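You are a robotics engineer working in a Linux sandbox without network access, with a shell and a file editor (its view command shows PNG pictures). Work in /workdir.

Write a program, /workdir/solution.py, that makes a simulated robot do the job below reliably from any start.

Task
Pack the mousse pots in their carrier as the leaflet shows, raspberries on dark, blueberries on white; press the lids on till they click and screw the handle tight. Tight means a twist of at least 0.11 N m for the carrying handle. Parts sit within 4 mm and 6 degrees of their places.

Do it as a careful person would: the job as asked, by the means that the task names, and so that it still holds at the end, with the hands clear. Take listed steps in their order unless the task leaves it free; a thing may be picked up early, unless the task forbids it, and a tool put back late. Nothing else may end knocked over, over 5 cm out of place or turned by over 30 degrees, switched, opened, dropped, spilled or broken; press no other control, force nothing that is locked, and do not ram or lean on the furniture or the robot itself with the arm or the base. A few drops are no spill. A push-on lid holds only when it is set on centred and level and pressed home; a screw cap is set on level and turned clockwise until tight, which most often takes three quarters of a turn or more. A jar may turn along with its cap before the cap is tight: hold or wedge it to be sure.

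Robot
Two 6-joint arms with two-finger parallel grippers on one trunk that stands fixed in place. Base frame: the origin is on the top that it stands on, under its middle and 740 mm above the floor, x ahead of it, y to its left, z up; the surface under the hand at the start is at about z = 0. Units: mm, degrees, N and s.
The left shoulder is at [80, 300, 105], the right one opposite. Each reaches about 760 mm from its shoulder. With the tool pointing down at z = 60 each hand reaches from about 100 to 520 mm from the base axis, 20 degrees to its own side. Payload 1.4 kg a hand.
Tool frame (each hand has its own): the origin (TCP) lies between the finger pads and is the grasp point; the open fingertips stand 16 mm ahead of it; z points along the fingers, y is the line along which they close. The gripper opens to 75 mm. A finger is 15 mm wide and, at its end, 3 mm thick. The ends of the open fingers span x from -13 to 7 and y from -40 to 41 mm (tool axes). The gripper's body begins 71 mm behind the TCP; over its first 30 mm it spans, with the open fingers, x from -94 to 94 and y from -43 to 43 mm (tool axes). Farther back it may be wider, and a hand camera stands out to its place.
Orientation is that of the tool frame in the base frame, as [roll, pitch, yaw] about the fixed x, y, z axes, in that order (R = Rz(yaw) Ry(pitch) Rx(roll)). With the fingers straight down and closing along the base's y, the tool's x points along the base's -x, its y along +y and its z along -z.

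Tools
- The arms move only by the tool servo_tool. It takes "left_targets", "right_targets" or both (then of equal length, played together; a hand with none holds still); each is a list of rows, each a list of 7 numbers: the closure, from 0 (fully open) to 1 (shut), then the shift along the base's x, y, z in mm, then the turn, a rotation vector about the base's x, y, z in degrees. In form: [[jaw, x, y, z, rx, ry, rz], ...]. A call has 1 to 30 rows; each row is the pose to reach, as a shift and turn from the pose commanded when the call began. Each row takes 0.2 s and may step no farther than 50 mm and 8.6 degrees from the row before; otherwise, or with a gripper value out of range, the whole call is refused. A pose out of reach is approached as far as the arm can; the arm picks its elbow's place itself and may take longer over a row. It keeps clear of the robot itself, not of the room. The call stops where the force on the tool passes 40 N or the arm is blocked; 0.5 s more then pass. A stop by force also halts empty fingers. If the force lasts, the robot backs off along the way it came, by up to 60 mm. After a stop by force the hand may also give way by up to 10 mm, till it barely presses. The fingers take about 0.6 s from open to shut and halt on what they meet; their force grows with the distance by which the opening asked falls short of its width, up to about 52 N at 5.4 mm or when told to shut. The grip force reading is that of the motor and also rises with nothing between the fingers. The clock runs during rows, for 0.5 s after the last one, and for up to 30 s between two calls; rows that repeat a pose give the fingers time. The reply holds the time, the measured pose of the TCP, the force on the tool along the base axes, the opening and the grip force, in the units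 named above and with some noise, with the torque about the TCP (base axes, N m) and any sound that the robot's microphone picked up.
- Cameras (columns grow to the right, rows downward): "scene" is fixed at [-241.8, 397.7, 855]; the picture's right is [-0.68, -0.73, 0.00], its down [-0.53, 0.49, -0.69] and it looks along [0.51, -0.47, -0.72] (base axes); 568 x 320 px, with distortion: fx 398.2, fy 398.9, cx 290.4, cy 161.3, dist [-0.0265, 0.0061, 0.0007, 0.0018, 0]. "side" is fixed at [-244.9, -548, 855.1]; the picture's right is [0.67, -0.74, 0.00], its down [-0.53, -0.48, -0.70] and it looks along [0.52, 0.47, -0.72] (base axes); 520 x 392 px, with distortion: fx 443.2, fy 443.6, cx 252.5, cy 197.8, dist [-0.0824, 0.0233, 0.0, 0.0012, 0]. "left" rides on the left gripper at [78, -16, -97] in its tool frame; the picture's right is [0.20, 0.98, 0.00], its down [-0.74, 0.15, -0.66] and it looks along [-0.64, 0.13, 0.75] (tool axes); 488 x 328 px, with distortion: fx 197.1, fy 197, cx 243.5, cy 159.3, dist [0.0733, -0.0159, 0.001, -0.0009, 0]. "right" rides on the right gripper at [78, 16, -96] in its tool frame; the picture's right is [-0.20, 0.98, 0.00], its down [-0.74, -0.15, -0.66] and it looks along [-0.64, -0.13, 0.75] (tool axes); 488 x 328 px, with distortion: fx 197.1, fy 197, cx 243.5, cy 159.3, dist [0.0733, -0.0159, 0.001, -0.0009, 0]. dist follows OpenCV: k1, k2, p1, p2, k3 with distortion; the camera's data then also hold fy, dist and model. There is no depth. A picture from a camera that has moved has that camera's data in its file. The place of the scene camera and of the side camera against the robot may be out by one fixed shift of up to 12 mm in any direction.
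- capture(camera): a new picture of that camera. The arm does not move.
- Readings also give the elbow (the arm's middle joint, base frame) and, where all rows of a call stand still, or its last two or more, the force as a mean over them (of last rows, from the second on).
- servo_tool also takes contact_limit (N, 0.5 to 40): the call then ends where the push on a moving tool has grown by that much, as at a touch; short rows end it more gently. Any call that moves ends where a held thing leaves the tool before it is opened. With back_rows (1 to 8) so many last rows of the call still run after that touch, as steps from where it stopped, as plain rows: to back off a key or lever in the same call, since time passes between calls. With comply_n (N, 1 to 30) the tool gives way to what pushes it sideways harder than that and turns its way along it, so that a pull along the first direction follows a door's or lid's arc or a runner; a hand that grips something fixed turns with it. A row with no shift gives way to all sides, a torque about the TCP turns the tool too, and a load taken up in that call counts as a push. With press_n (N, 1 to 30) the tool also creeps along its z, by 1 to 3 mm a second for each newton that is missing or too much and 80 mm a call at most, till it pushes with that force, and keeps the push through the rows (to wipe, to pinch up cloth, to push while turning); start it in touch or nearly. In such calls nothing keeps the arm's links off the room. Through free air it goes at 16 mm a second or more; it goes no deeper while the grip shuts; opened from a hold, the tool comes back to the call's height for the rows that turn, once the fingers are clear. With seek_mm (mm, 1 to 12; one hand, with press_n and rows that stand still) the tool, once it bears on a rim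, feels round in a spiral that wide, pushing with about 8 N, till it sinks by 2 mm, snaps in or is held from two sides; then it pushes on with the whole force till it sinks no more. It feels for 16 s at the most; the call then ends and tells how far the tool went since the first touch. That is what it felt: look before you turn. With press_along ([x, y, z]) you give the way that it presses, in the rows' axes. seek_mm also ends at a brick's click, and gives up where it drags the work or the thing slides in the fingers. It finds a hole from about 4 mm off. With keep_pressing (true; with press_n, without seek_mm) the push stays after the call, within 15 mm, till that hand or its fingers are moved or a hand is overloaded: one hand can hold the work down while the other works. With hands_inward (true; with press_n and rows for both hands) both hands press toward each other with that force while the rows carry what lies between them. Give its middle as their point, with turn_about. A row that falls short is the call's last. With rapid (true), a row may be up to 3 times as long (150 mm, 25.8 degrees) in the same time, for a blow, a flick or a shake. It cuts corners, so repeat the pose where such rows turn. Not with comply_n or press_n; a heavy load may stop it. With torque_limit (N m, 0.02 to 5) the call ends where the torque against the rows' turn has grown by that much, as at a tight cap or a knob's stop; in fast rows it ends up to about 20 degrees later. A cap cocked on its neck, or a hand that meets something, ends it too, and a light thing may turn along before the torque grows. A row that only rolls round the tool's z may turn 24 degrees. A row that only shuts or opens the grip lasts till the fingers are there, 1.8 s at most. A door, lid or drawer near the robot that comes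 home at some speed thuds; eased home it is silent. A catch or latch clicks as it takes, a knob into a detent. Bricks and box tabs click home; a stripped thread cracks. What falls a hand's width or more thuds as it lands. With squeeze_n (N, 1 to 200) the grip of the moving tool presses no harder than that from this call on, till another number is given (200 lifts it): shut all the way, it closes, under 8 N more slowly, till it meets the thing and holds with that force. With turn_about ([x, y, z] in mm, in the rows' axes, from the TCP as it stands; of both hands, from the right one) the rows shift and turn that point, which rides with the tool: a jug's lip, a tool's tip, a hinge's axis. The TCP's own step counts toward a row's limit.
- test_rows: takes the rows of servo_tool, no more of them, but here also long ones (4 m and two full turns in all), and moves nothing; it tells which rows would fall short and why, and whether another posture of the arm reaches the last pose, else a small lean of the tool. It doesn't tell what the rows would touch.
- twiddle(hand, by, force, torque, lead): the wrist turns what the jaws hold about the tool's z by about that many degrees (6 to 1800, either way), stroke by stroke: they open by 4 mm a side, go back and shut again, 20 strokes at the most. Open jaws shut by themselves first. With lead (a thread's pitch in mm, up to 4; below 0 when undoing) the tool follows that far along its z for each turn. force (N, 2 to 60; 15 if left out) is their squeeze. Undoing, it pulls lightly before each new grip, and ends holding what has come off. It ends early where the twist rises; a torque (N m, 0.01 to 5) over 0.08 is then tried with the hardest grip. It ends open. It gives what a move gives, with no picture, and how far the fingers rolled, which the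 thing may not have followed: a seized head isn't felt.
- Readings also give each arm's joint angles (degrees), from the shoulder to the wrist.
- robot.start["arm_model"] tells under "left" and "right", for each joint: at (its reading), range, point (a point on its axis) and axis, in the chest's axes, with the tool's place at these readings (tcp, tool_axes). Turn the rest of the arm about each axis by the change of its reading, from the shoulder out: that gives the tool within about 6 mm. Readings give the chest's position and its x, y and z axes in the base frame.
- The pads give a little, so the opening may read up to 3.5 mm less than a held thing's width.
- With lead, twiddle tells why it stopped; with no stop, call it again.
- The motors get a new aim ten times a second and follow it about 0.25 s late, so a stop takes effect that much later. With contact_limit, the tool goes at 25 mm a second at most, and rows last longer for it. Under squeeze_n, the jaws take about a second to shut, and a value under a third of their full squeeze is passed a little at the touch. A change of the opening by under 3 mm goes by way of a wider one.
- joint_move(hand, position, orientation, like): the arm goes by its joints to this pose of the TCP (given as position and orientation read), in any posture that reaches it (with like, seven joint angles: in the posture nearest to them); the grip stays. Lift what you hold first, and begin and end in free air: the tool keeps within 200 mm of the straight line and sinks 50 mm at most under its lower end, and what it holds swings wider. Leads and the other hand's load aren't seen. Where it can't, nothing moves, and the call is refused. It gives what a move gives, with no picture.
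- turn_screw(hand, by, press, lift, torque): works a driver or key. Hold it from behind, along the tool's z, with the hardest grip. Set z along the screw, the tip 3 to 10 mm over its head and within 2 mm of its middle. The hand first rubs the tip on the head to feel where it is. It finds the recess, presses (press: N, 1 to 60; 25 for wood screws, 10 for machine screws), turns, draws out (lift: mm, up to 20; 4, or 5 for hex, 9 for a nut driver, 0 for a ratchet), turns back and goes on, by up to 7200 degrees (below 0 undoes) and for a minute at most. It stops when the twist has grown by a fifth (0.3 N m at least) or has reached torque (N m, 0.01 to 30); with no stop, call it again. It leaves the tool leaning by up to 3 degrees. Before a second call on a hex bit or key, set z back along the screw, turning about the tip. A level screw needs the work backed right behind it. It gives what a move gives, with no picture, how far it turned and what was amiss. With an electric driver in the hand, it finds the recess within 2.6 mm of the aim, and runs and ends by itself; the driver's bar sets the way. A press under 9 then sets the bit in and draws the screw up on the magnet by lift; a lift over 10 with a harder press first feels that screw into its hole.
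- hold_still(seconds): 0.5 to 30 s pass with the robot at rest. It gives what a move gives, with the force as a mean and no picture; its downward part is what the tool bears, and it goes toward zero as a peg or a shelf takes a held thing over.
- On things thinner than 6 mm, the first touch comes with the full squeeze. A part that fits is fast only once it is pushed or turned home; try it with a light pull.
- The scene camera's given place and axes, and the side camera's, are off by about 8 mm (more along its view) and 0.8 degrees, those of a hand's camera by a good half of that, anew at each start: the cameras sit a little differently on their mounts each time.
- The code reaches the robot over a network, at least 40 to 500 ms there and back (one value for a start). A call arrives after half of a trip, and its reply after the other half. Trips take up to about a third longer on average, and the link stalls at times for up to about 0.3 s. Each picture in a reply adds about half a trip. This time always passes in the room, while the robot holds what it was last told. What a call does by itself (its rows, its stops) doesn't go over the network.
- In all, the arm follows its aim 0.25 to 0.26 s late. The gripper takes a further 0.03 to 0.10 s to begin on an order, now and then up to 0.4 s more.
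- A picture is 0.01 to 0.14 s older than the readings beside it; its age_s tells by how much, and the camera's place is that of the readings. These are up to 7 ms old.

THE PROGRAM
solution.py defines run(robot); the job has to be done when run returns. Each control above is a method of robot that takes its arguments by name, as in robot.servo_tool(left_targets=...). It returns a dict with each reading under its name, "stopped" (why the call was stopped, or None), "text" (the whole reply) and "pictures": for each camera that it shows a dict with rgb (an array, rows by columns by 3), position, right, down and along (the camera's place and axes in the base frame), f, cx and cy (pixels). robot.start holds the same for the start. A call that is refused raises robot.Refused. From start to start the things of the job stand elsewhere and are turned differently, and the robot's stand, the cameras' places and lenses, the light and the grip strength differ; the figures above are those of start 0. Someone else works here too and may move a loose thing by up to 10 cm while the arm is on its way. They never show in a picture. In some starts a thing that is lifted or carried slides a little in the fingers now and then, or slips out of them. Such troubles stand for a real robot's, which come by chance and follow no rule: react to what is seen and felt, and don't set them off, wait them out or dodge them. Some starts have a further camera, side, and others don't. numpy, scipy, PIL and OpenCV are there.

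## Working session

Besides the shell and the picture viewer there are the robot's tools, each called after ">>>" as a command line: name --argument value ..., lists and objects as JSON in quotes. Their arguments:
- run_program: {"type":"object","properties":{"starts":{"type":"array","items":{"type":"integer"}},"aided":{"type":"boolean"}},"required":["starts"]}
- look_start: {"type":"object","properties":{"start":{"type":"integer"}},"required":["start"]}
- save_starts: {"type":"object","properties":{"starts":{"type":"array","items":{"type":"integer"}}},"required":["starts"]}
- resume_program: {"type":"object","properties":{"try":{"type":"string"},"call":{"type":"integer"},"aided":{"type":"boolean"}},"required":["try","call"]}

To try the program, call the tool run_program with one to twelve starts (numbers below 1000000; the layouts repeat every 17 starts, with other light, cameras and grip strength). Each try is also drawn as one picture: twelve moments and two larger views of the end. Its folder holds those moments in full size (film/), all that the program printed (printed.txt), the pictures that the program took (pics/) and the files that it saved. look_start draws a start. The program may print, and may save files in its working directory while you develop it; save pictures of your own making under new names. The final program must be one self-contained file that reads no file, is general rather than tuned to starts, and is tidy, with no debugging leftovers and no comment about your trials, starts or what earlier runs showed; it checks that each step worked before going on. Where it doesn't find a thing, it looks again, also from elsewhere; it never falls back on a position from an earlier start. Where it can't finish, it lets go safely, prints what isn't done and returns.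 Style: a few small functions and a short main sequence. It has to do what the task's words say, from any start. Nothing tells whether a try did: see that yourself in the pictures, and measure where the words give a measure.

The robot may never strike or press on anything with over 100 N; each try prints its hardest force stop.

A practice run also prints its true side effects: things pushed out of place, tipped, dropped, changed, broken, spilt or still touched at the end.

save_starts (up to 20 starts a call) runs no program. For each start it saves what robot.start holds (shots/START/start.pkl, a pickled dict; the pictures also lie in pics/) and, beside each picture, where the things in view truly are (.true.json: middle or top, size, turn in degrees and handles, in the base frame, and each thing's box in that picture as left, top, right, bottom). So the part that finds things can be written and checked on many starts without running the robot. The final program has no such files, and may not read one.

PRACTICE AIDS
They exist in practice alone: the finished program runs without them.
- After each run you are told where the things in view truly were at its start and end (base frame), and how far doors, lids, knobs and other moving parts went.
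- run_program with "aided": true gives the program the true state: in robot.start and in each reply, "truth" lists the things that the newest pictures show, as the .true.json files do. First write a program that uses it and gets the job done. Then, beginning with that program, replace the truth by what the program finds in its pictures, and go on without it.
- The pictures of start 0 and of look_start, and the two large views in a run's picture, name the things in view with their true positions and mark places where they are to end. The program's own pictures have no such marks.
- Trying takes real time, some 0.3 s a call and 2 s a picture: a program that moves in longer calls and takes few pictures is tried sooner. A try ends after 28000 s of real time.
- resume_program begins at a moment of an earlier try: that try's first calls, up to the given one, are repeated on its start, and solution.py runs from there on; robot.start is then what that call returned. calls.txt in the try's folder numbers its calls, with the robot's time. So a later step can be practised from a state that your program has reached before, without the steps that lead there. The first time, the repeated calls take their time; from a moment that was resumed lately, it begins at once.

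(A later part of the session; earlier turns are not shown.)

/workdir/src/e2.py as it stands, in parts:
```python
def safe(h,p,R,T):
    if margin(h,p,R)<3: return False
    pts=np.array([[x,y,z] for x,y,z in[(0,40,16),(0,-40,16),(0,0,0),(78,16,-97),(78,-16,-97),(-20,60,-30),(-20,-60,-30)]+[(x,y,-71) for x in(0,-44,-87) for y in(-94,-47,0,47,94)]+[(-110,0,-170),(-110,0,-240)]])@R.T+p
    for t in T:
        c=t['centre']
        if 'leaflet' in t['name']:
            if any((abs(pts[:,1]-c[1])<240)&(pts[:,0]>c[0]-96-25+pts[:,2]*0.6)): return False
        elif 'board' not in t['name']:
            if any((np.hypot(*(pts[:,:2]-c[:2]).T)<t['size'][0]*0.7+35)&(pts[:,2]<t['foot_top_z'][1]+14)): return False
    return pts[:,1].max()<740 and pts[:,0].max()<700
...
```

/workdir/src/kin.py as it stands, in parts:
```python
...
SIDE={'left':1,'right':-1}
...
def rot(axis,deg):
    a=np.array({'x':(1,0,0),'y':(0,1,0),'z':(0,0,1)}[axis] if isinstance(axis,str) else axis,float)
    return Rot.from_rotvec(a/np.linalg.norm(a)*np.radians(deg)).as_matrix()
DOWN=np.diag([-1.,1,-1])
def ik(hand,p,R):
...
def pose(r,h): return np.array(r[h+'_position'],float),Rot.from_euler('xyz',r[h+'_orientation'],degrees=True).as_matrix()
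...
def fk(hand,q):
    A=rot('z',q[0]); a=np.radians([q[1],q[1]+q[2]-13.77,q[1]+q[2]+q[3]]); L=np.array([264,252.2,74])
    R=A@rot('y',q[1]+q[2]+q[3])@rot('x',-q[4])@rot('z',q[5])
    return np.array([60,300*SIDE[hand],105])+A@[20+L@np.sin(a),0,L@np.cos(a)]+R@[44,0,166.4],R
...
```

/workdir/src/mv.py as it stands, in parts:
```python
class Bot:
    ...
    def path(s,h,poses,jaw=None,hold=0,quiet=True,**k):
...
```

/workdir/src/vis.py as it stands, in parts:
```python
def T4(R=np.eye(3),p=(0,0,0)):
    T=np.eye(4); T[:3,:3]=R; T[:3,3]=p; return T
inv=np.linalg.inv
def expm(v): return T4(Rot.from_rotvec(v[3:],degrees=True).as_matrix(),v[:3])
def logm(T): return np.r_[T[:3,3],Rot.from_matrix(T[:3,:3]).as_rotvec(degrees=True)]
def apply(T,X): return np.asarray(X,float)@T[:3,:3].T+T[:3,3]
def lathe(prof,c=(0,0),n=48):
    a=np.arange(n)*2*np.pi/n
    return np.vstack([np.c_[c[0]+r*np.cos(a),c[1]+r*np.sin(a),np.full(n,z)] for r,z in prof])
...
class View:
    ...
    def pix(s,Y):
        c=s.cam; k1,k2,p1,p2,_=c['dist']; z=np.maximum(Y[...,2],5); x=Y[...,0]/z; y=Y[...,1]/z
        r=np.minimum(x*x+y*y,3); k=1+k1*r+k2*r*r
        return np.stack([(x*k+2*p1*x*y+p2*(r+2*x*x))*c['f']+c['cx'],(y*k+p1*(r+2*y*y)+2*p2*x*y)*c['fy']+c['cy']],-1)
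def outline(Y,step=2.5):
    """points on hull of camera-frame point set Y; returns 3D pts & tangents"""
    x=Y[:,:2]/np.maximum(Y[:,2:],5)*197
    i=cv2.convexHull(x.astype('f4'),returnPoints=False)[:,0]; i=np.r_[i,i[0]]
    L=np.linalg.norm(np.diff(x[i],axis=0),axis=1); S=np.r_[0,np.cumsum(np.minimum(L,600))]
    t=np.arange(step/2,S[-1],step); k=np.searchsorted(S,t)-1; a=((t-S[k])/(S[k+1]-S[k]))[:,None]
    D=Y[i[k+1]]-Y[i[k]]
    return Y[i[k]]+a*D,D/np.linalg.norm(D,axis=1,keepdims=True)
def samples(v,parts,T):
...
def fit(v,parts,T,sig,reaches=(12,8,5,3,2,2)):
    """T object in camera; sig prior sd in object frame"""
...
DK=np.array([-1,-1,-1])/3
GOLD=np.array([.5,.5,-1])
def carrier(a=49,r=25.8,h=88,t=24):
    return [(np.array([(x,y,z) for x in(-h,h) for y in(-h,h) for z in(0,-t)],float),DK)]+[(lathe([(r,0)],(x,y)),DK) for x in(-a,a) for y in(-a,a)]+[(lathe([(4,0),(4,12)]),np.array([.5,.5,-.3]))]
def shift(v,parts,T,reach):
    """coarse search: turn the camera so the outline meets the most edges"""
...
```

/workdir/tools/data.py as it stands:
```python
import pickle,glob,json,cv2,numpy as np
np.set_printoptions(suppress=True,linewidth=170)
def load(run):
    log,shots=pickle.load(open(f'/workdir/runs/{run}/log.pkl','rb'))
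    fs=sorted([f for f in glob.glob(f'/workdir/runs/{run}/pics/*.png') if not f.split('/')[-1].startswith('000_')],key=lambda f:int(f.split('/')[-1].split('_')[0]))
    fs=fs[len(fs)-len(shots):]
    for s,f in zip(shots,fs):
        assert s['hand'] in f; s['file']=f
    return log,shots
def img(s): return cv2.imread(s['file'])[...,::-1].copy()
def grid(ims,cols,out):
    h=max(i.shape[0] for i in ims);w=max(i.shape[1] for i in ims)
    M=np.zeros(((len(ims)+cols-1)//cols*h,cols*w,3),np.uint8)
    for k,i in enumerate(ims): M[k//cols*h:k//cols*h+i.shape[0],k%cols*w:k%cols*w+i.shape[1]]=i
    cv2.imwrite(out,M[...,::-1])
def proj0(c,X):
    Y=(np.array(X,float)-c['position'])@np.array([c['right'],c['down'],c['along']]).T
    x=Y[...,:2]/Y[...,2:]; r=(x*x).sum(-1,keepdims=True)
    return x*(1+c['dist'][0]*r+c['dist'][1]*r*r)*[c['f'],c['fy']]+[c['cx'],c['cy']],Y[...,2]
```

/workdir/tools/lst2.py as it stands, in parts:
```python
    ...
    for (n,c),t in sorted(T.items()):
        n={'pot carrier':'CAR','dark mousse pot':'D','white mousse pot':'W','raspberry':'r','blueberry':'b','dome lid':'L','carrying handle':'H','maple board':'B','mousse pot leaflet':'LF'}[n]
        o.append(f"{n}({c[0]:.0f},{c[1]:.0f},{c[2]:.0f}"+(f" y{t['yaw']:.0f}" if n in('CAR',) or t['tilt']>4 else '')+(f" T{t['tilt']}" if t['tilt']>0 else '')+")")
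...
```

```bash
cd /workdir
cat >> src/vis.py <<'E'
FX=np.array([[5.4,0.1,12.3],[6.4,2.5,13.1],[6.5,7.6,-15.1],[6.5,22.4,-50.6],[6.6,21.5,-65.2],[-6.3,0,11.8],[-39.5,1.1,-28.5]])
def fingers(w): return [((FX[i]+[0,w/2,0])*[1,s,1],DK) for s in(1,-1) for i in([0,1,2,5,6],[2,3,4,6])]
def hide(v,parts,T,pad=4):
    for X,_ in parts:
        c=v.pix(outline(apply(T,X))[0]).round().astype('i4'); cv2.fillPoly(v.free,[c],0); cv2.polylines(v.free,[c],True,0,2*pad)
def ebasis(h,T):
    q=ik(h,T[:3,3],T[:3,:3]); T0=T4(*fk(h,q)[::-1])
    J=np.stack([logm(inv(T0)@T4(*fk(h,q+e*.01)[::-1]))*100 for e in np.eye(6)],1)
    Tb=T4(p=[-60,-300*SIDE[h],0])@T
    return np.hstack([np.diag([1.5,1.5,1.5,.5,.5,.5]),J*np.array([[0,0,0,1,1,1]]).T*[1,1,1,3,3,3],J*.5,np.stack([logm(inv(Tb)@expm(e*.01)@Tb)*100 for e in np.eye(6)],1)*[2,2,2,.2,.2,.2]])
E
cat > tools/cal.py <<'E'
from c1 import *
RUNS=('004_start6','004_start11','005_start2','005_start9','005_start5','005_start8')
def mkview(s,M):
    h=s['hand']; v=View(s['cam'],img(s)); v.free[255:]=0; hide(v,fingers(s['read'][h+'_grip_width']),inv(M)); return v
if __name__=='__main__':
  out={}
  for run in RUNS:
    log,S=load(run); S=[s for s in S if s['hand'] in SIDE]; t=S[0]['truth'][0]; C=T4(rot('z',t['yaw']),np.array(t['centre'])+[0,0,6])
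    for h in SIDE:
        Sh=[s for s in S if s['hand']==h]
        for s in Sh: s['Tr']=T4(*pose(s['read'],h)[::-1])
        s=Sh[0]; v=View(s['cam'],img(s)); v.free[250:]=0
        M=inv(fit(v,fingers(75),shift(v,fingers(75),inv(v.T)@s['Tr'],20),[5,5,5,3,3,3])[0])
        A=np.eye(24); b=np.zeros(24); Z=[]
        for s in Sh:
            s['M']=M
            if isinstance(s['tag'],tuple) and 'carrier' in s['tag'][0]:
                v=mkview(s,M); T0=inv(s['Tr']@M)@C
                T,H,q,n=fit(v,carrier(),shift(v,carrier(),T0,22),[15,15,15,4,4,4])
                if q<.55: continue
                G=inv(C)@s['Tr']; Ad=np.stack([logm(G@expm(e*.01)@inv(G))*100 for e in np.eye(6)],1)
                W=inv(inv(Ad.T@H@Ad)+np.diag([.4,.4,.4,.1,.1,.1])**2); B=ebasis(h,s['Tr']); e=logm(inv(s['Tr'])@C@inv(T)@inv(M))
                A+=B.T@W@B; b+=B.T@W@e; Z.append((B,e))
        x=np.linalg.solve(A,b); print(run,h,len(Z),np.std([e-B@x for B,e in Z],0).round(2),(x[:6]*[1.5,1.5,1.5,.5,.5,.5]).round(1),(x[12:18]*.5).round(2),x[18:].round(1))
        for s in Sh: s['T']=s['Tr']@expm(ebasis(h,s['Tr'])@x)@M
    out[run]=S
  pickle.dump(out,open('v/cal.pkl','wb'))
E
python3 tools/cal.py; python3 - <<'E'
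import sys; sys.path[:0]=['tools','src']
from cal import *
D=pickle.load(open('v/cal.pkl','rb')); ims=[]
for run,k in(('005_start2',1),('005_start9',2),('005_start8',4),('005_start5',9),('004_start11',8)):
    s=[s for s in D[run] if s['tag']=='survey'][k]; im=img(s); L=np.log(cv2.GaussianBlur(im.astype('f4'),(0,0),1.2)+4)
    v=mkview(s,s['M'])
    for t in s['truth']:
        Y=apply(inv(s['T']),t['centre'])
        if Y[2]>100: cv2.circle(im,tuple(v.pix(Y).round().astype(int)),1,(0,255,0),-1)
    cm=lambda x:cv2.applyColorMap(np.clip(x*255,0,255).astype('u1'),cv2.COLORMAP_TURBO)[...,::-1]
    ims+=[i[::-1,::-1][110:] for i in(im,cm((L[...,0]-L[...,1])/.7),cm((L[...,1]-L[...,2])/.8))]
grid(ims,3,'v/a.png')
E
```

```text
004_start6 left 7 [0.39 0.47 0.74 0.1  0.16 0.13] [-0.1  0.2  1.  -0.  -0.3  0.1] [-0.63  0.15 -0.37 -1.31 -0.98  0.08] [-2.3 -0.  -0.2  1.  -0.9 -0.5]
004_start6 right 7 [0.32 0.38 0.62 0.13 0.11 0.09] [-0.6 -0.1  0.  -0.1 -0.3 -0. ] [ 0.27  0.31  0.   -0.06 -0.12 -0.02] [-0.4  0.3  0.2 -1.2 -1.2  0.2]
004_start11 left 7 [0.16 0.51 0.5  0.13 0.09 0.15] [1.  1.1 1.9 0.3 0.2 0.1] [-0.22  0.58 -0.22  0.49  0.3   0.18] [ 1.4 -0.3  0.5  0.8 -0.6 -0.2]
004_start11 right 7 [0.37 0.33 0.5  0.14 0.09 0.15] [ 0.3  1.  -1.  -0.4 -0.4  0. ] [ 0.39  0.18 -0.22 -1.18 -0.84  0.12] [-2.5 -0.1 -0.8 -0.1  0.1  0.3]
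005_start2 left 18 [1.7  1.14 0.85 0.19 0.22 0.16] [ 0.2 -0.7  1.6  0.2 -0.  -0. ] [ 0.53  0.37 -0.26  3.06  0.45 -0.07] [ 4.3 -0.5 -3.1  0.9 -2.6  0.4]
005_start2 right 20 [0.45 0.41 0.38 0.1  0.14 0.1 ] [-0.5 -0.3 -1.4 -0.2 -0.4 -0. ] [ 0.25 -0.11  0.15  2.29 -1.33 -0.04] [ 5.   0.4 -2.8 -1.9 -2.   0.2]
005_start9 left 20 [0.47 0.51 0.47 0.07 0.07 0.12] [ 1.2 -1.8  0.9  0.2 -0.2 -0.1] [-0.98 -0.01 -0.5  -1.27  1.73 -0.21] [-1.9  1.2 -0.8 -0.3 -0.1 -0.8]
005_start9 right 18 [0.53 0.57 0.45 0.08 0.11 0.13] [-0.5 -1.4 -0.  -0.1 -0.  -0.1] [ 0.08  0.66 -0.53 -1.61 -1.44 -0.18] [-4.9  3.1  0.4 -1.2 -1.   0.1]
005_start5 left 20 [0.31 0.36 0.32 0.12 0.19 0.14] [-0.5  0.5 -0.4  0.1 -0.1  0. ] [-0.09  0.45 -0.54 -3.42  0.12  0.06] [-7.9 -0.6 -1.   1.2 -1.3 -0.1]
005_start5 right 20 [0.48 0.91 0.65 0.18 0.18 0.14] [ 0.5  0.7  1.1 -0.2 -0.4 -0. ] [-0.14 -0.11  1.04 -3.06  1.32  0.06] [-3.8  0.4  0.  -0.6 -2.7 -0.1]
005_start8 left 20 [0.47 0.58 0.35 0.13 0.07 0.13] [-0.6  2.   0.4  0.3 -0.2  0.1] [-0.15  0.14  0.8   0.39  0.58  0.26] [ 1.9 -0.9  0.   2.5 -2.9 -0.1]
005_start8 right 20 [0.53 0.59 0.46 0.16 0.11 0.09] [-0.  -1.2 -1.  -0.2 -0.3 -0.1] [-0.22  0.24 -0.35 -1.02  1.64 -0.15] [-2.5 -1.2 -1.1 -0.7 -1.2 -0.2]
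```

View /workdir/v/a.png

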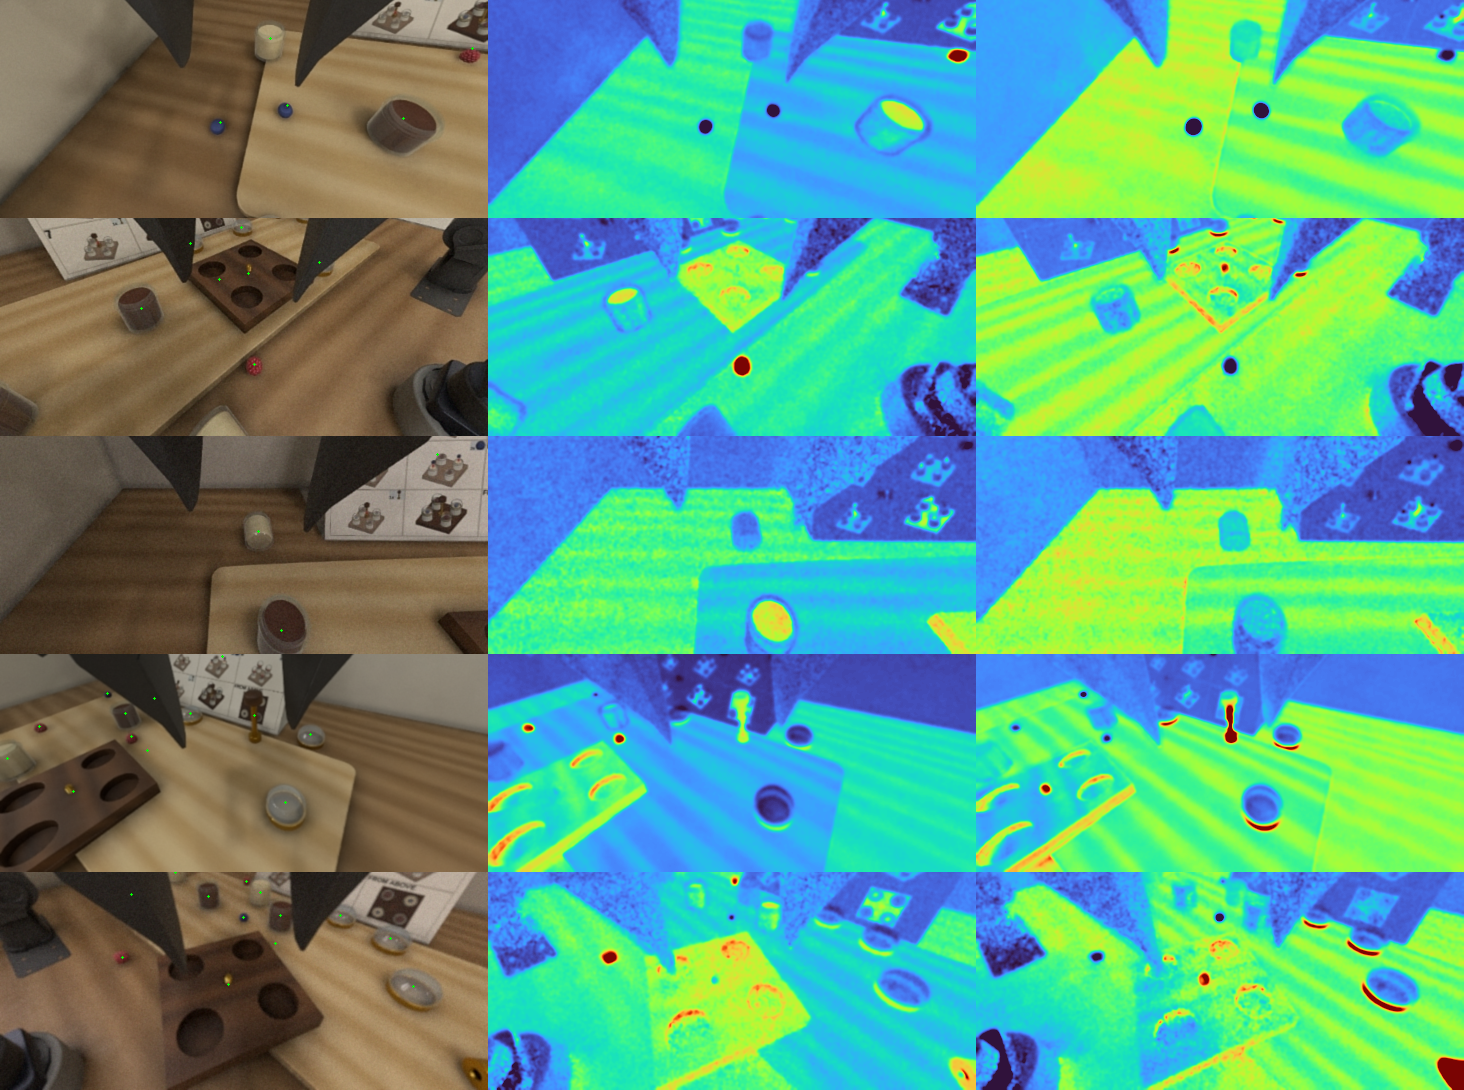

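```bash
cd /workdir; cat > tools/c4.py <<'E'
from cal import *
from scipy.optimize import minimize
D=pickle.load(open('v/cal.pkl','rb')); G=[]
def jac(h,q):
    T=T4(*fk(h,q)[::-1]); return np.stack([logm(inv(T)@T4(*fk(h,q+e*.01)[::-1]))*100 for e in np.eye(6)],1)
def adj(G): return np.stack([logm(G@expm(e*.01)@inv(G))*100 for e in np.eye(6)],1)
def raw(h,T):
    q=ik(h,T[:3,3],T[:3,:3]); J=jac(h,q); s=np.sin(np.radians([q[1],q[1]+q[2]-13.77,q[1]+q[2]+q[3]]))
    return np.c_[J,J[:,1]*(s[0]+.5*s[1]+.15*s[2]),J[:,2]*(s[1]+.3*s[2]),J[:,3]*s[2],J[:,4]*np.sin(np.radians(q[4])),J*np.radians(q-[0,25,75,80,0,0])]
def basis(h,T):
    B=raw(h,T); Tr=T4(DOWN,[397,296*SIDE[h],115]); B[:3]-=T[:3,:3].T@DOWN@raw(h,Tr)[:3]
    return np.c_[B,np.eye(6),adj(inv(T4(p=-Tr[:3,3])@T))]
for run,S in D.items():
    t=S[0]['truth'][0]; C=T4(rot('z',t['yaw']),np.array(t['centre'])+[0,0,6])
    for h in SIDE:
        Z=[];Bz=[]
        for s in S:
            if s['hand']!=h or s['tag'] in('f','f0'): continue
            M=s['M']; v=mkview(s,M)
            T,H,q,n=fit(v,carrier(),inv(s['T'])@C,[15,15,15,4,4,4],(5,3,2,2))
            if q>.6 and n>150:
                Ad=adj(inv(C)@s['Tr']); Z.append((np.c_[basis(h,s['Tr']),inv(Ad)[:,[0,1,5]]],logm(inv(s['Tr'])@C@inv(T)@inv(M)),inv(Ad.T@H@Ad),s['tag']))
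        G.append((run,h,Z))
pickle.dump(G,open('v/g.pkl','wb'))
def nll(p):
    sd=np.r_[np.exp(p[:28]),.3,.3,.3]; r=0
    for run,h,Z in G:
        if (run,h)==('005_start2','left'): continue
        B=np.array([z[0] for z in Z])*sd; e=np.array([z[1] for z in Z]); N=np.array([z[2] for z in Z])*np.exp(2*p[28])+np.diag(np.exp(2*np.repeat(p[29:31],3))); W=inv(N)
        A=np.eye(31)+np.einsum('nij,nik->jk',B,W@B); b=np.einsum('nij,nik,nk->j',B,W,e)
        r+=np.einsum('ni,nij,nj',e,W,e)-b@np.linalg.solve(A,b)+np.linalg.slogdet(A)[1]+np.linalg.slogdet(N)[1].sum()
    return r+.05*(p**2).sum()
p=minimize(nll,np.zeros(31),method='L-BFGS-B').x; sd=np.exp(p).round(2); print('off',sd[:6],'grav',sd[6:10],'scale',sd[10:16],'tool',sd[16:22],'world',sd[22:28],'noise',sd[28:],sep='\n')
sd=np.r_[np.exp(p[:28]),.3,.3,.3]
for run,h,Z in G:
    B=np.array([z[0] for z in Z])*sd; e=np.array([z[1] for z in Z]); N=np.array([z[2] for z in Z])*np.exp(2*p[28])+np.diag(np.exp(2*np.repeat(p[29:31],3))); W=inv(N)
    x=np.linalg.solve(np.eye(31)+np.einsum('nij,nik->jk',B,W@B),np.einsum('nij,nik,nk->j',B,W,e)); print(len(Z),(x*sd)[:10].round(1),(x*sd)[16:25].round(1),np.median(abs(e-B@x),0).round(2))
E
python3 tools/c4.py
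```

```text
off
[0.3  0.27 0.3  2.46 1.4  2.04]
grav
[0.54 0.12 0.39 0.29]
scale
[0.08 0.09 0.27 0.12 0.17 0.03]
tool
[0.41 0.06 1.87 0.21 0.28 0.29]
world
[0.24 1.34 0.45 0.12 0.74 0.3 ]
noise
[0.41 0.47 0.11]
18 [-0.   0.4 -0.1 -3.8 -0.7  2.3  0.7  0.   0.2 -0.1] [-0.1 -0.   2.1  0.2 -0.2  0.2 -0.   1.1 -0. ] [0.37 0.43 0.41 0.13 0.11 0.1 ]
13 [ 0.   0.3 -0.1 -1.2  0.1 -0.5  0.6 -0.   0.1 -0. ] [ 0.2 -0.   1.9 -0.1 -0.2 -0.  -0.  -2.1  0.1] [0.21 0.49 0.52 0.06 0.06 0.13]
10 [-0.1 -0.1 -0.2  0.6 -0.2  3.5  0.7  0.   0.3 -0.1] [ 0.4 -0.   2.   0.4 -0.   0.2  0.   0.3 -0.1] [0.36 0.36 0.5  0.04 0.07 0.13]
7 [ 0.3 -0.1  0.1 -2.1 -2.   1.9  0.1  0.   0.  -0.2] [ 0.4  0.   1.  -0.  -0.4 -0.1 -0.  -1.9 -0.2] [0.29 0.42 0.21 0.11 0.09 0.12]
20 [-0.2  0.3 -0.5  4.1  1.4 -1.5  0.5 -0.1  0.2  0.1] [-0.2 -0.   0.3  0.2  0.   0.3 -0.  -1.2  0.2] [0.57 0.76 0.5  0.15 0.13 0.08]
24 [ 0.2  0.3 -0.2  2.6 -1.4 -0.6  0.3 -0.   0.5 -0.3] [-0.2  0.   1.  -0.2 -0.3 -0.2 -0.1 -0.8 -0.3] [0.26 0.39 0.3  0.05 0.09 0.07]
35 [-0.4 -0.2 -0.2 -1.8  2.6 -2.2  0.4  0.   0.3 -0.2] [ 0.7  0.   1.9  0.2 -0.2 -0.2  0.   1.6 -0.3] [0.24 0.33 0.34 0.07 0.06 0.08]
22 [ 0.2  0.1 -0.1 -2.7 -2.1 -2.3  0.6  0.   0.5 -0.1] [-0.2  0.   2.3 -0.1 -0.1 -0.1 -0.1 -0.4 -0.1] [0.33 0.51 0.36 0.04 0.04 0.08]
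23 [ 0.   0.1  0.  -4.3  0.1  0.6  0.3  0.   0.3 -0.5] [-0.3 -0.   2.7  0.2 -0.2  0.2  0.  -0.6 -0.5] [0.19 0.24 0.18 0.07 0.06 0.1 ]
19 [-0.1  0.3  0.4 -2.8  0.8  0.4  0.4  0.1 -0.3 -0.1] [ 0.4  0.   1.1 -0.1 -0.4 -0.  -0.   0.2 -0.1] [0.31 0.38 0.39 0.09 0.09 0.08]
25 [-0.2  0.   0.2  0.7  0.6  3.2  0.8  0.1  0.3 -0.2] [-0.4 -0.   1.4  0.2 -0.2  0.4 -0.   0.9  0.2] [0.58 0.48 0.3  0.1  0.05 0.11]
27 [-0.2  0.2 -0.4 -1.4  1.6 -1.7  0.5 -0.   0.5 -0.2] [ 0.2  0.   1.2 -0.2 -0.3 -0.2  0.1 -1.2 -0.1] [0.47 0.37 0.3  0.08 0.05 0.09]
```

```bash
cd /workdir
python3 - <<'E'
s=open('src/vis.py').read()
s=s[:s.index('def ebasis')].replace("[-39.5,1.1,-28.5]])","[-39.5,1.1,-28.5]])+[0,0,1.6]")+'''def jac(h,q):
    T=T4(*fk(h,q)[::-1]); return np.stack([logm(inv(T)@T4(*fk(h,q+e*.01)[::-1]))*100 for e in np.eye(6)],1)
def adj(G): return np.stack([logm(G@expm(e*.01)@inv(G))*100 for e in np.eye(6)],1)
def raw(h,T):
    q=ik(h,T[:3,3],T[:3,:3]); J=jac(h,q); s=np.sin(np.radians([q[1],q[1]+q[2]-13.77,q[1]+q[2]+q[3]]))
    return np.c_[J*[.3,.3,.3,2.5,2.5,2.5],J[:,1]*(s[0]+.5*s[1]+.15*s[2])*.55,J[:,3]*s[2]*.4]
def ebasis(h,T):
    B=raw(h,T); Tr=T4(DOWN,[397,296*SIDE[h],115]); B[:3]-=T[:3,:3].T@DOWN@raw(h,Tr)[:3]
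    return np.c_[B,np.diag([.5,.5,.7,.28,.28,.28]),adj(inv(T4(p=-Tr[:3,3])@T))*[1,1.3,1,.2,.6,.3]]
GLASS=np.array([-1.5,0,1.5])
def model(k):
    if 'mousse pot' in k: return [(lathe([(24,0),(25,1),(26.5,47),(26.5,49),(25,58)]),GLASS),(lathe([(21.5,52)]),np.array([.7,-1,-.4]) if 'dark' in k else np.array([1,1,-1.])),(lathe([(22,4),(22,52)]),np.array([.3,-.8,-.3]) if 'dark' in k else np.array([1,1,-1.]))]
    if 'lid' in k: return [(lathe([(27,0),(27,8)]),GOLD),(lathe([(25.5,8),(25.5,18),(23,27),(18,32)]),GLASS)]
    if 'handle' in k: return [(lathe([(12,0),(12,14)]),GOLD),(lathe([(5,14),(5,90)]),GOLD),(lathe([(12,90),(18,95),(18,109),(12,114)]),np.array([.3,-.8,-.3]))]
    if 'rasp' in k: return [(lathe([(8,0),(11,5),(11,10),(8,17),(3,20)]),np.array([.7,-1,0]))]
    if 'blue' in k: return [(lathe([(5,0),(9,3),(10.5,8),(9,13),(4,17)]),np.array([-.7,-.3,.6]))]
'''
open('src/vis.py','w').write(s)
s=open('tools/cal.py').read().replace('24','20').replace(",(x[:6]*[1.5,1.5,1.5,.5,.5,.5]).round(1),(x[12:18]*.5).round(2),x[18:].round(1))",") if 0 else 0")
open('tools/cal.py','w').write(s)
E
python3 tools/cal.py; cat > tools/s1.py <<'E'
from cal import *
D=pickle.load(open('v/cal.pkl','rb')); ims=[]
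for name in('dark mousse pot','white mousse pot','dome lid','carrying handle'):
    C=[]
    for run,S in D.items():
        for s in S:
            if s['tag'] in('f','f0'): continue
            for t in s['truth']:
                if t['name']==name and t['tilt']==0:
                    Y=apply(inv(s['T']),t['centre']); u,_=proj0(s['cam'],t['centre']); e=s['T'][:3,3]-t['centre']; el=np.degrees(np.arcsin(e[2]/np.linalg.norm(e)))
                    if Y[2]>60 and 170<u[0]<320 and 45<u[1]<(125 if 'handle' not in name else 200) and ('handle' not in name or 215<u[0]<275): C.append((Y[2]+el*3,s,t,el))
    for _,s,t,el in sorted(C,key=lambda c:c[0])[:4]:
        v=mkview(s,s['M']); c=np.array(t['centre']); c[2]=t['foot_top_z'][0]; T=inv(s['T'])@T4(p=c)
        T,H,q,n=fit(v,model(name),T,[2,2,1,.01,.01,.01],(4,3,2,2)); u=v.pix(apply(T,[0,0,t['size'][2]/2])); w=int(max(t['size'])*197/T[2,3]*.72); k=380/(2*w)
        o=u.round().astype(int)-w; im=cv2.warpAffine(((v.rgb/255.)**.75*255).astype('u1'),np.array([[k,0,(.5-o[0])*k-.5],[0,k,(.5-o[1])*k-.5]]),(380,380),flags=cv2.INTER_CUBIC)
        for p in samples(v,model(name),T)[1]: cv2.circle(im,tuple(((p-o+.5)*k).astype(int)),1,(0,255,0),-1)
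        im=im[::-1,::-1].copy(); cv2.putText(im,f'{k*197/T[2,3]:.1f}px/mm el{el:.0f}',(2,12),0,.45,(255,255,0)); ims.append(im)
grid(ims,4,'v/a.png')
E
python3 tools/s1.py
```

```text
(no output)
```

View /workdir/v/a.png

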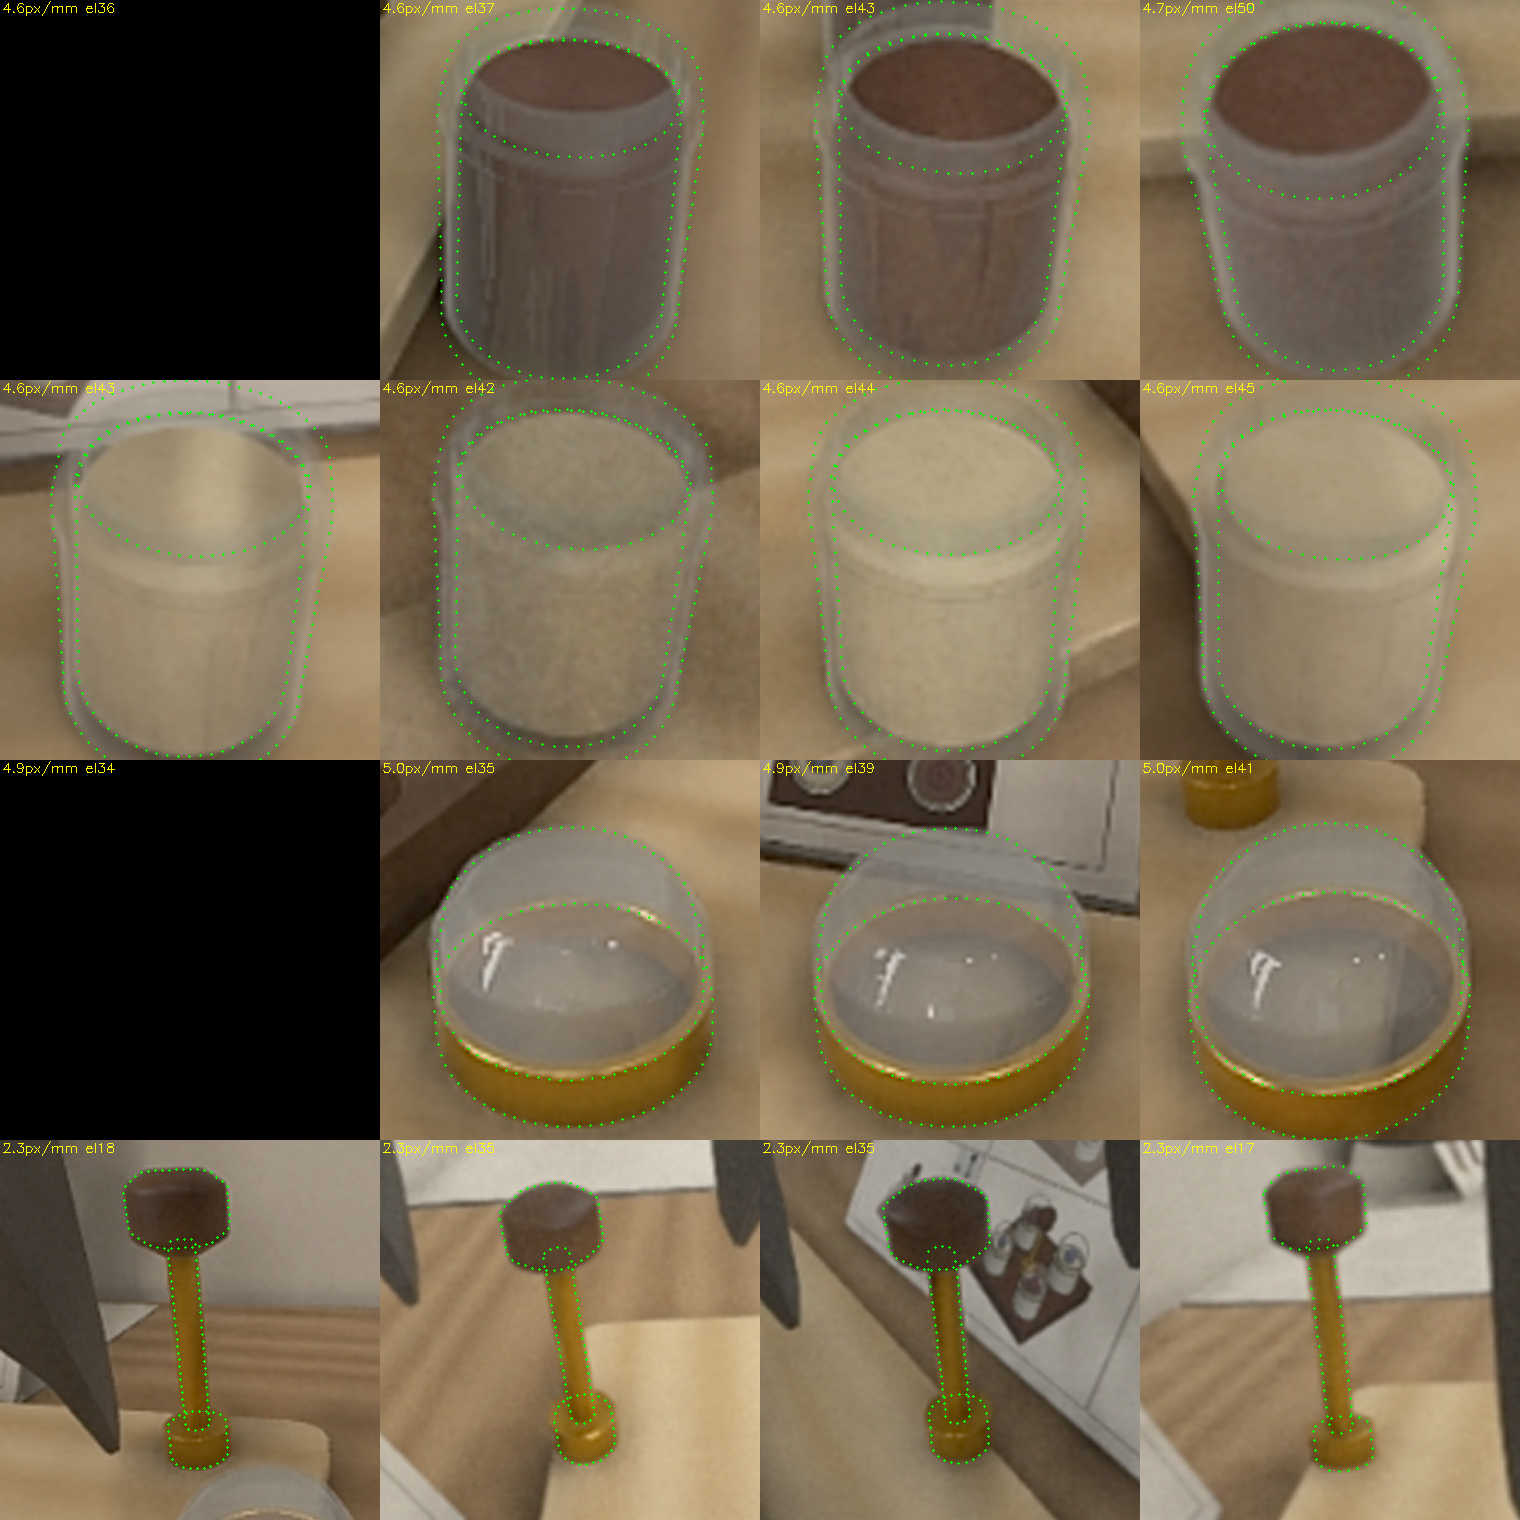

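```bash
cd /workdir; python3 - <<'E'
import sys; sys.path[:0]=['tools','src']
from cal import *
for run in RUNS:
  log,S=load(run)
  for h in SIDE:
    Z=[];prev=None
    for l in log:
        if len(l)<4: continue
        n,k,r,c=l
        if h+'_targets' not in k: continue
        if r['stopped'] or 'out of reach' in r['text']: break
        rows=np.array(k[h+'_targets']); p,R=c[h]; p0=p-rows[-1,1:4]; R0=Rot.from_rotvec(rows[-1,4:],degrees=True).as_matrix().T@R
        Q=np.array([ik(h,p0,R0)]+[ik(h,p0+x[1:4],Rot.from_rotvec(x[4:],degrees=True).as_matrix()@R0) for x in rows]); d=np.diff(Q,axis=0); d=d[abs(d).max(1)>1e-3]
        if len(d) and len(rows)>1 and (rows[-1]==rows[-2]).all(): Z.append(np.r_[d[-1],Q[-1]-ik(h,*pose(r,h))])
    Z=np.array(Z)
    if len(Z)<14: continue
    o=[]
    for j in range(6):
        m=abs(Z[:,j])>.8; A=np.c_[np.sign(Z[m,j]),np.ones(m.sum())]; x=np.linalg.lstsq(A,Z[m,6+j],rcond=None)[0]; o.append('%.2f %+.2f (%.2f)'%(*x,np.std(Z[m,6+j]-A@x)))
    print(run,h[0],len(Z),' | '.join(o))
log,S=load('005_start8'); i=[k for k,l in enumerate(log) if l[0]=='mark'][0]
q0=ik('left',*log[i-1][3]['left'])
for n,k,r,c in log[i+22:i+43]: print((ik('left',*c['left'])-q0).round(1),(ik('left',*c['left'])-ik('left',*pose(r,'left'))).round(2))
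E
```

```text
004_start6 r 21 0.08 +0.07 (0.24) | 0.51 -0.09 (0.23) | 0.33 -0.03 (0.47) | 0.31 -0.09 (0.37) | 0.00 +0.00 (nan) | 0.00 +0.00 (nan)
004_start11 l 20 0.16 -0.08 (0.07) | 0.56 -0.25 (0.33) | 0.38 +0.01 (0.49) | 0.39 +0.06 (0.37) | 0.00 +0.00 (nan) | 0.00 +0.00 (nan)
004_start11 r 21 0.41 +0.19 (0.04) | 0.34 +0.19 (0.45) | 0.65 -0.47 (0.42) | 0.17 +0.07 (0.29) | 0.00 +0.00 (nan) | 0.00 +0.00 (nan)
005_start9 r 31 0.06 +0.07 (0.07) | 0.68 -0.08 (0.26) | 0.31 -0.05 (0.24) | 0.24 -0.00 (0.20) | 0.00 +0.00 (nan) | 0.00 +0.00 (nan)
005_start5 l 38 0.19 +0.12 (0.40) | 0.25 +0.06 (0.35) | -0.01 +0.36 (0.40) | 0.28 -0.03 (0.37) | 0.59 -0.10 (0.00) | 0.77 +0.37 (0.00)
005_start5 r 17 0.21 -0.10 (0.53) | 0.87 -0.23 (0.50) | 0.30 +0.13 (0.81) | 0.31 -0.09 (0.45) | 0.00 +0.00 (nan) | 0.00 +0.00 (nan)
005_start8 l 37 0.21 +0.00 (0.32) | 0.74 -0.12 (0.38) | 0.59 -0.17 (0.39) | 0.20 -0.11 (0.32) | 0.00 +0.00 (nan) | 0.00 +0.00 (nan)
[ 0.2 -0.1  0.2 -0.  -0.1  0.2] [ 0.14  0.37 -0.41  0.14  0.08  0.32]
[ 0.4 -0.3  0.3 -0.1 -0.2  0.4] [ 0.34  0.24 -0.26  0.12 -0.08  0.51]
[ 0.7 -0.4  0.5 -0.1 -0.2  0.6] [ 0.27  0.13 -0.04  0.02 -0.06  0.44]
[ 0.9 -0.5  0.7 -0.2 -0.3  0.8] [ 0.24  0.02  0.07  0.01 -0.15  0.41]
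[ 1.1 -0.6  0.8 -0.2 -0.4  1. ] [ 0.27 -0.1   0.23 -0.03 -0.26  0.44]
[ 0.9 -0.5  0.7 -0.2 -0.3  0.8] [ 0.09 -0.04  0.09 -0.06 -0.2   0.27]
[ 0.7 -0.4  0.5 -0.1 -0.2  0.6] [ 0.04  0.1  -0.1   0.01 -0.11  0.04]
[ 0.4 -0.3  0.3 -0.1 -0.2  0.4] [-0.07  0.17 -0.16 -0.02 -0.08 -0.07]
[ 0.2 -0.1  0.2 -0.  -0.1  0.2] [-0.13  0.32 -0.4   0.08  0.08 -0.21]
[-0.  0.  0.  0.  0. -0.] [-0.16  0.39 -0.46  0.08  0.09 -0.24]
[-0.2  0.1 -0.2  0.   0.1 -0.2] [-0.2   0.39 -0.31  0.12  0.17 -0.19]
[-0.4  0.3 -0.3  0.1  0.2 -0.4] [-0.17  0.57 -0.47  0.2   0.26 -0.16]
[-0.7  0.4 -0.5  0.1  0.2 -0.6] [-0.18  0.6  -0.44  0.24  0.26 -0.17]
[-0.9  0.5 -0.7  0.2  0.3 -0.8] [-0.17  0.65 -0.58  0.23  0.25 -0.16]
[-1.1  0.7 -0.9  0.2  0.4 -1. ] [-0.21  0.67 -0.44  0.17  0.4  -0.29]
[-0.9  0.5 -0.7  0.2  0.3 -0.8] [-0.03  0.4  -0.16  0.06  0.31 -0.03]
[-0.7  0.4 -0.5  0.1  0.2 -0.6] [ 0.14  0.26  0.05 -0.01  0.25  0.13]
[-0.4  0.3 -0.3  0.1  0.2 -0.4] [ 0.16  0.18  0.13 -0.01  0.21  0.24]
[-0.2  0.1 -0.2  0.   0.1 -0.2] [ 0.29  0.05  0.31 -0.06  0.16  0.37]
[-0.  0.  0.  0.  0. -0.] [ 0.24 -0.12  0.44 -0.11  0.05  0.41]
[-0.  0.  0.  0.  0. -0.] [ 0.21 -0.09  0.34 -0.05  0.06  0.38]
numpy/_core/_methods.py:222: RuntimeWarning: Degrees of freedom <= 0 for slice
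  ret = _var(a, axis=axis, dtype=dtype, out=out, ddof=ddof,
numpy/_core/_methods.py:180: RuntimeWarning: invalid value encountered in divide
  arrmean = um.true_divide(arrmean, div, out=arrmean,
numpy/_core/_methods.py:214: RuntimeWarning: invalid value encountered in scalar divide
  ret = ret.dtype.type(ret / rcount)
```

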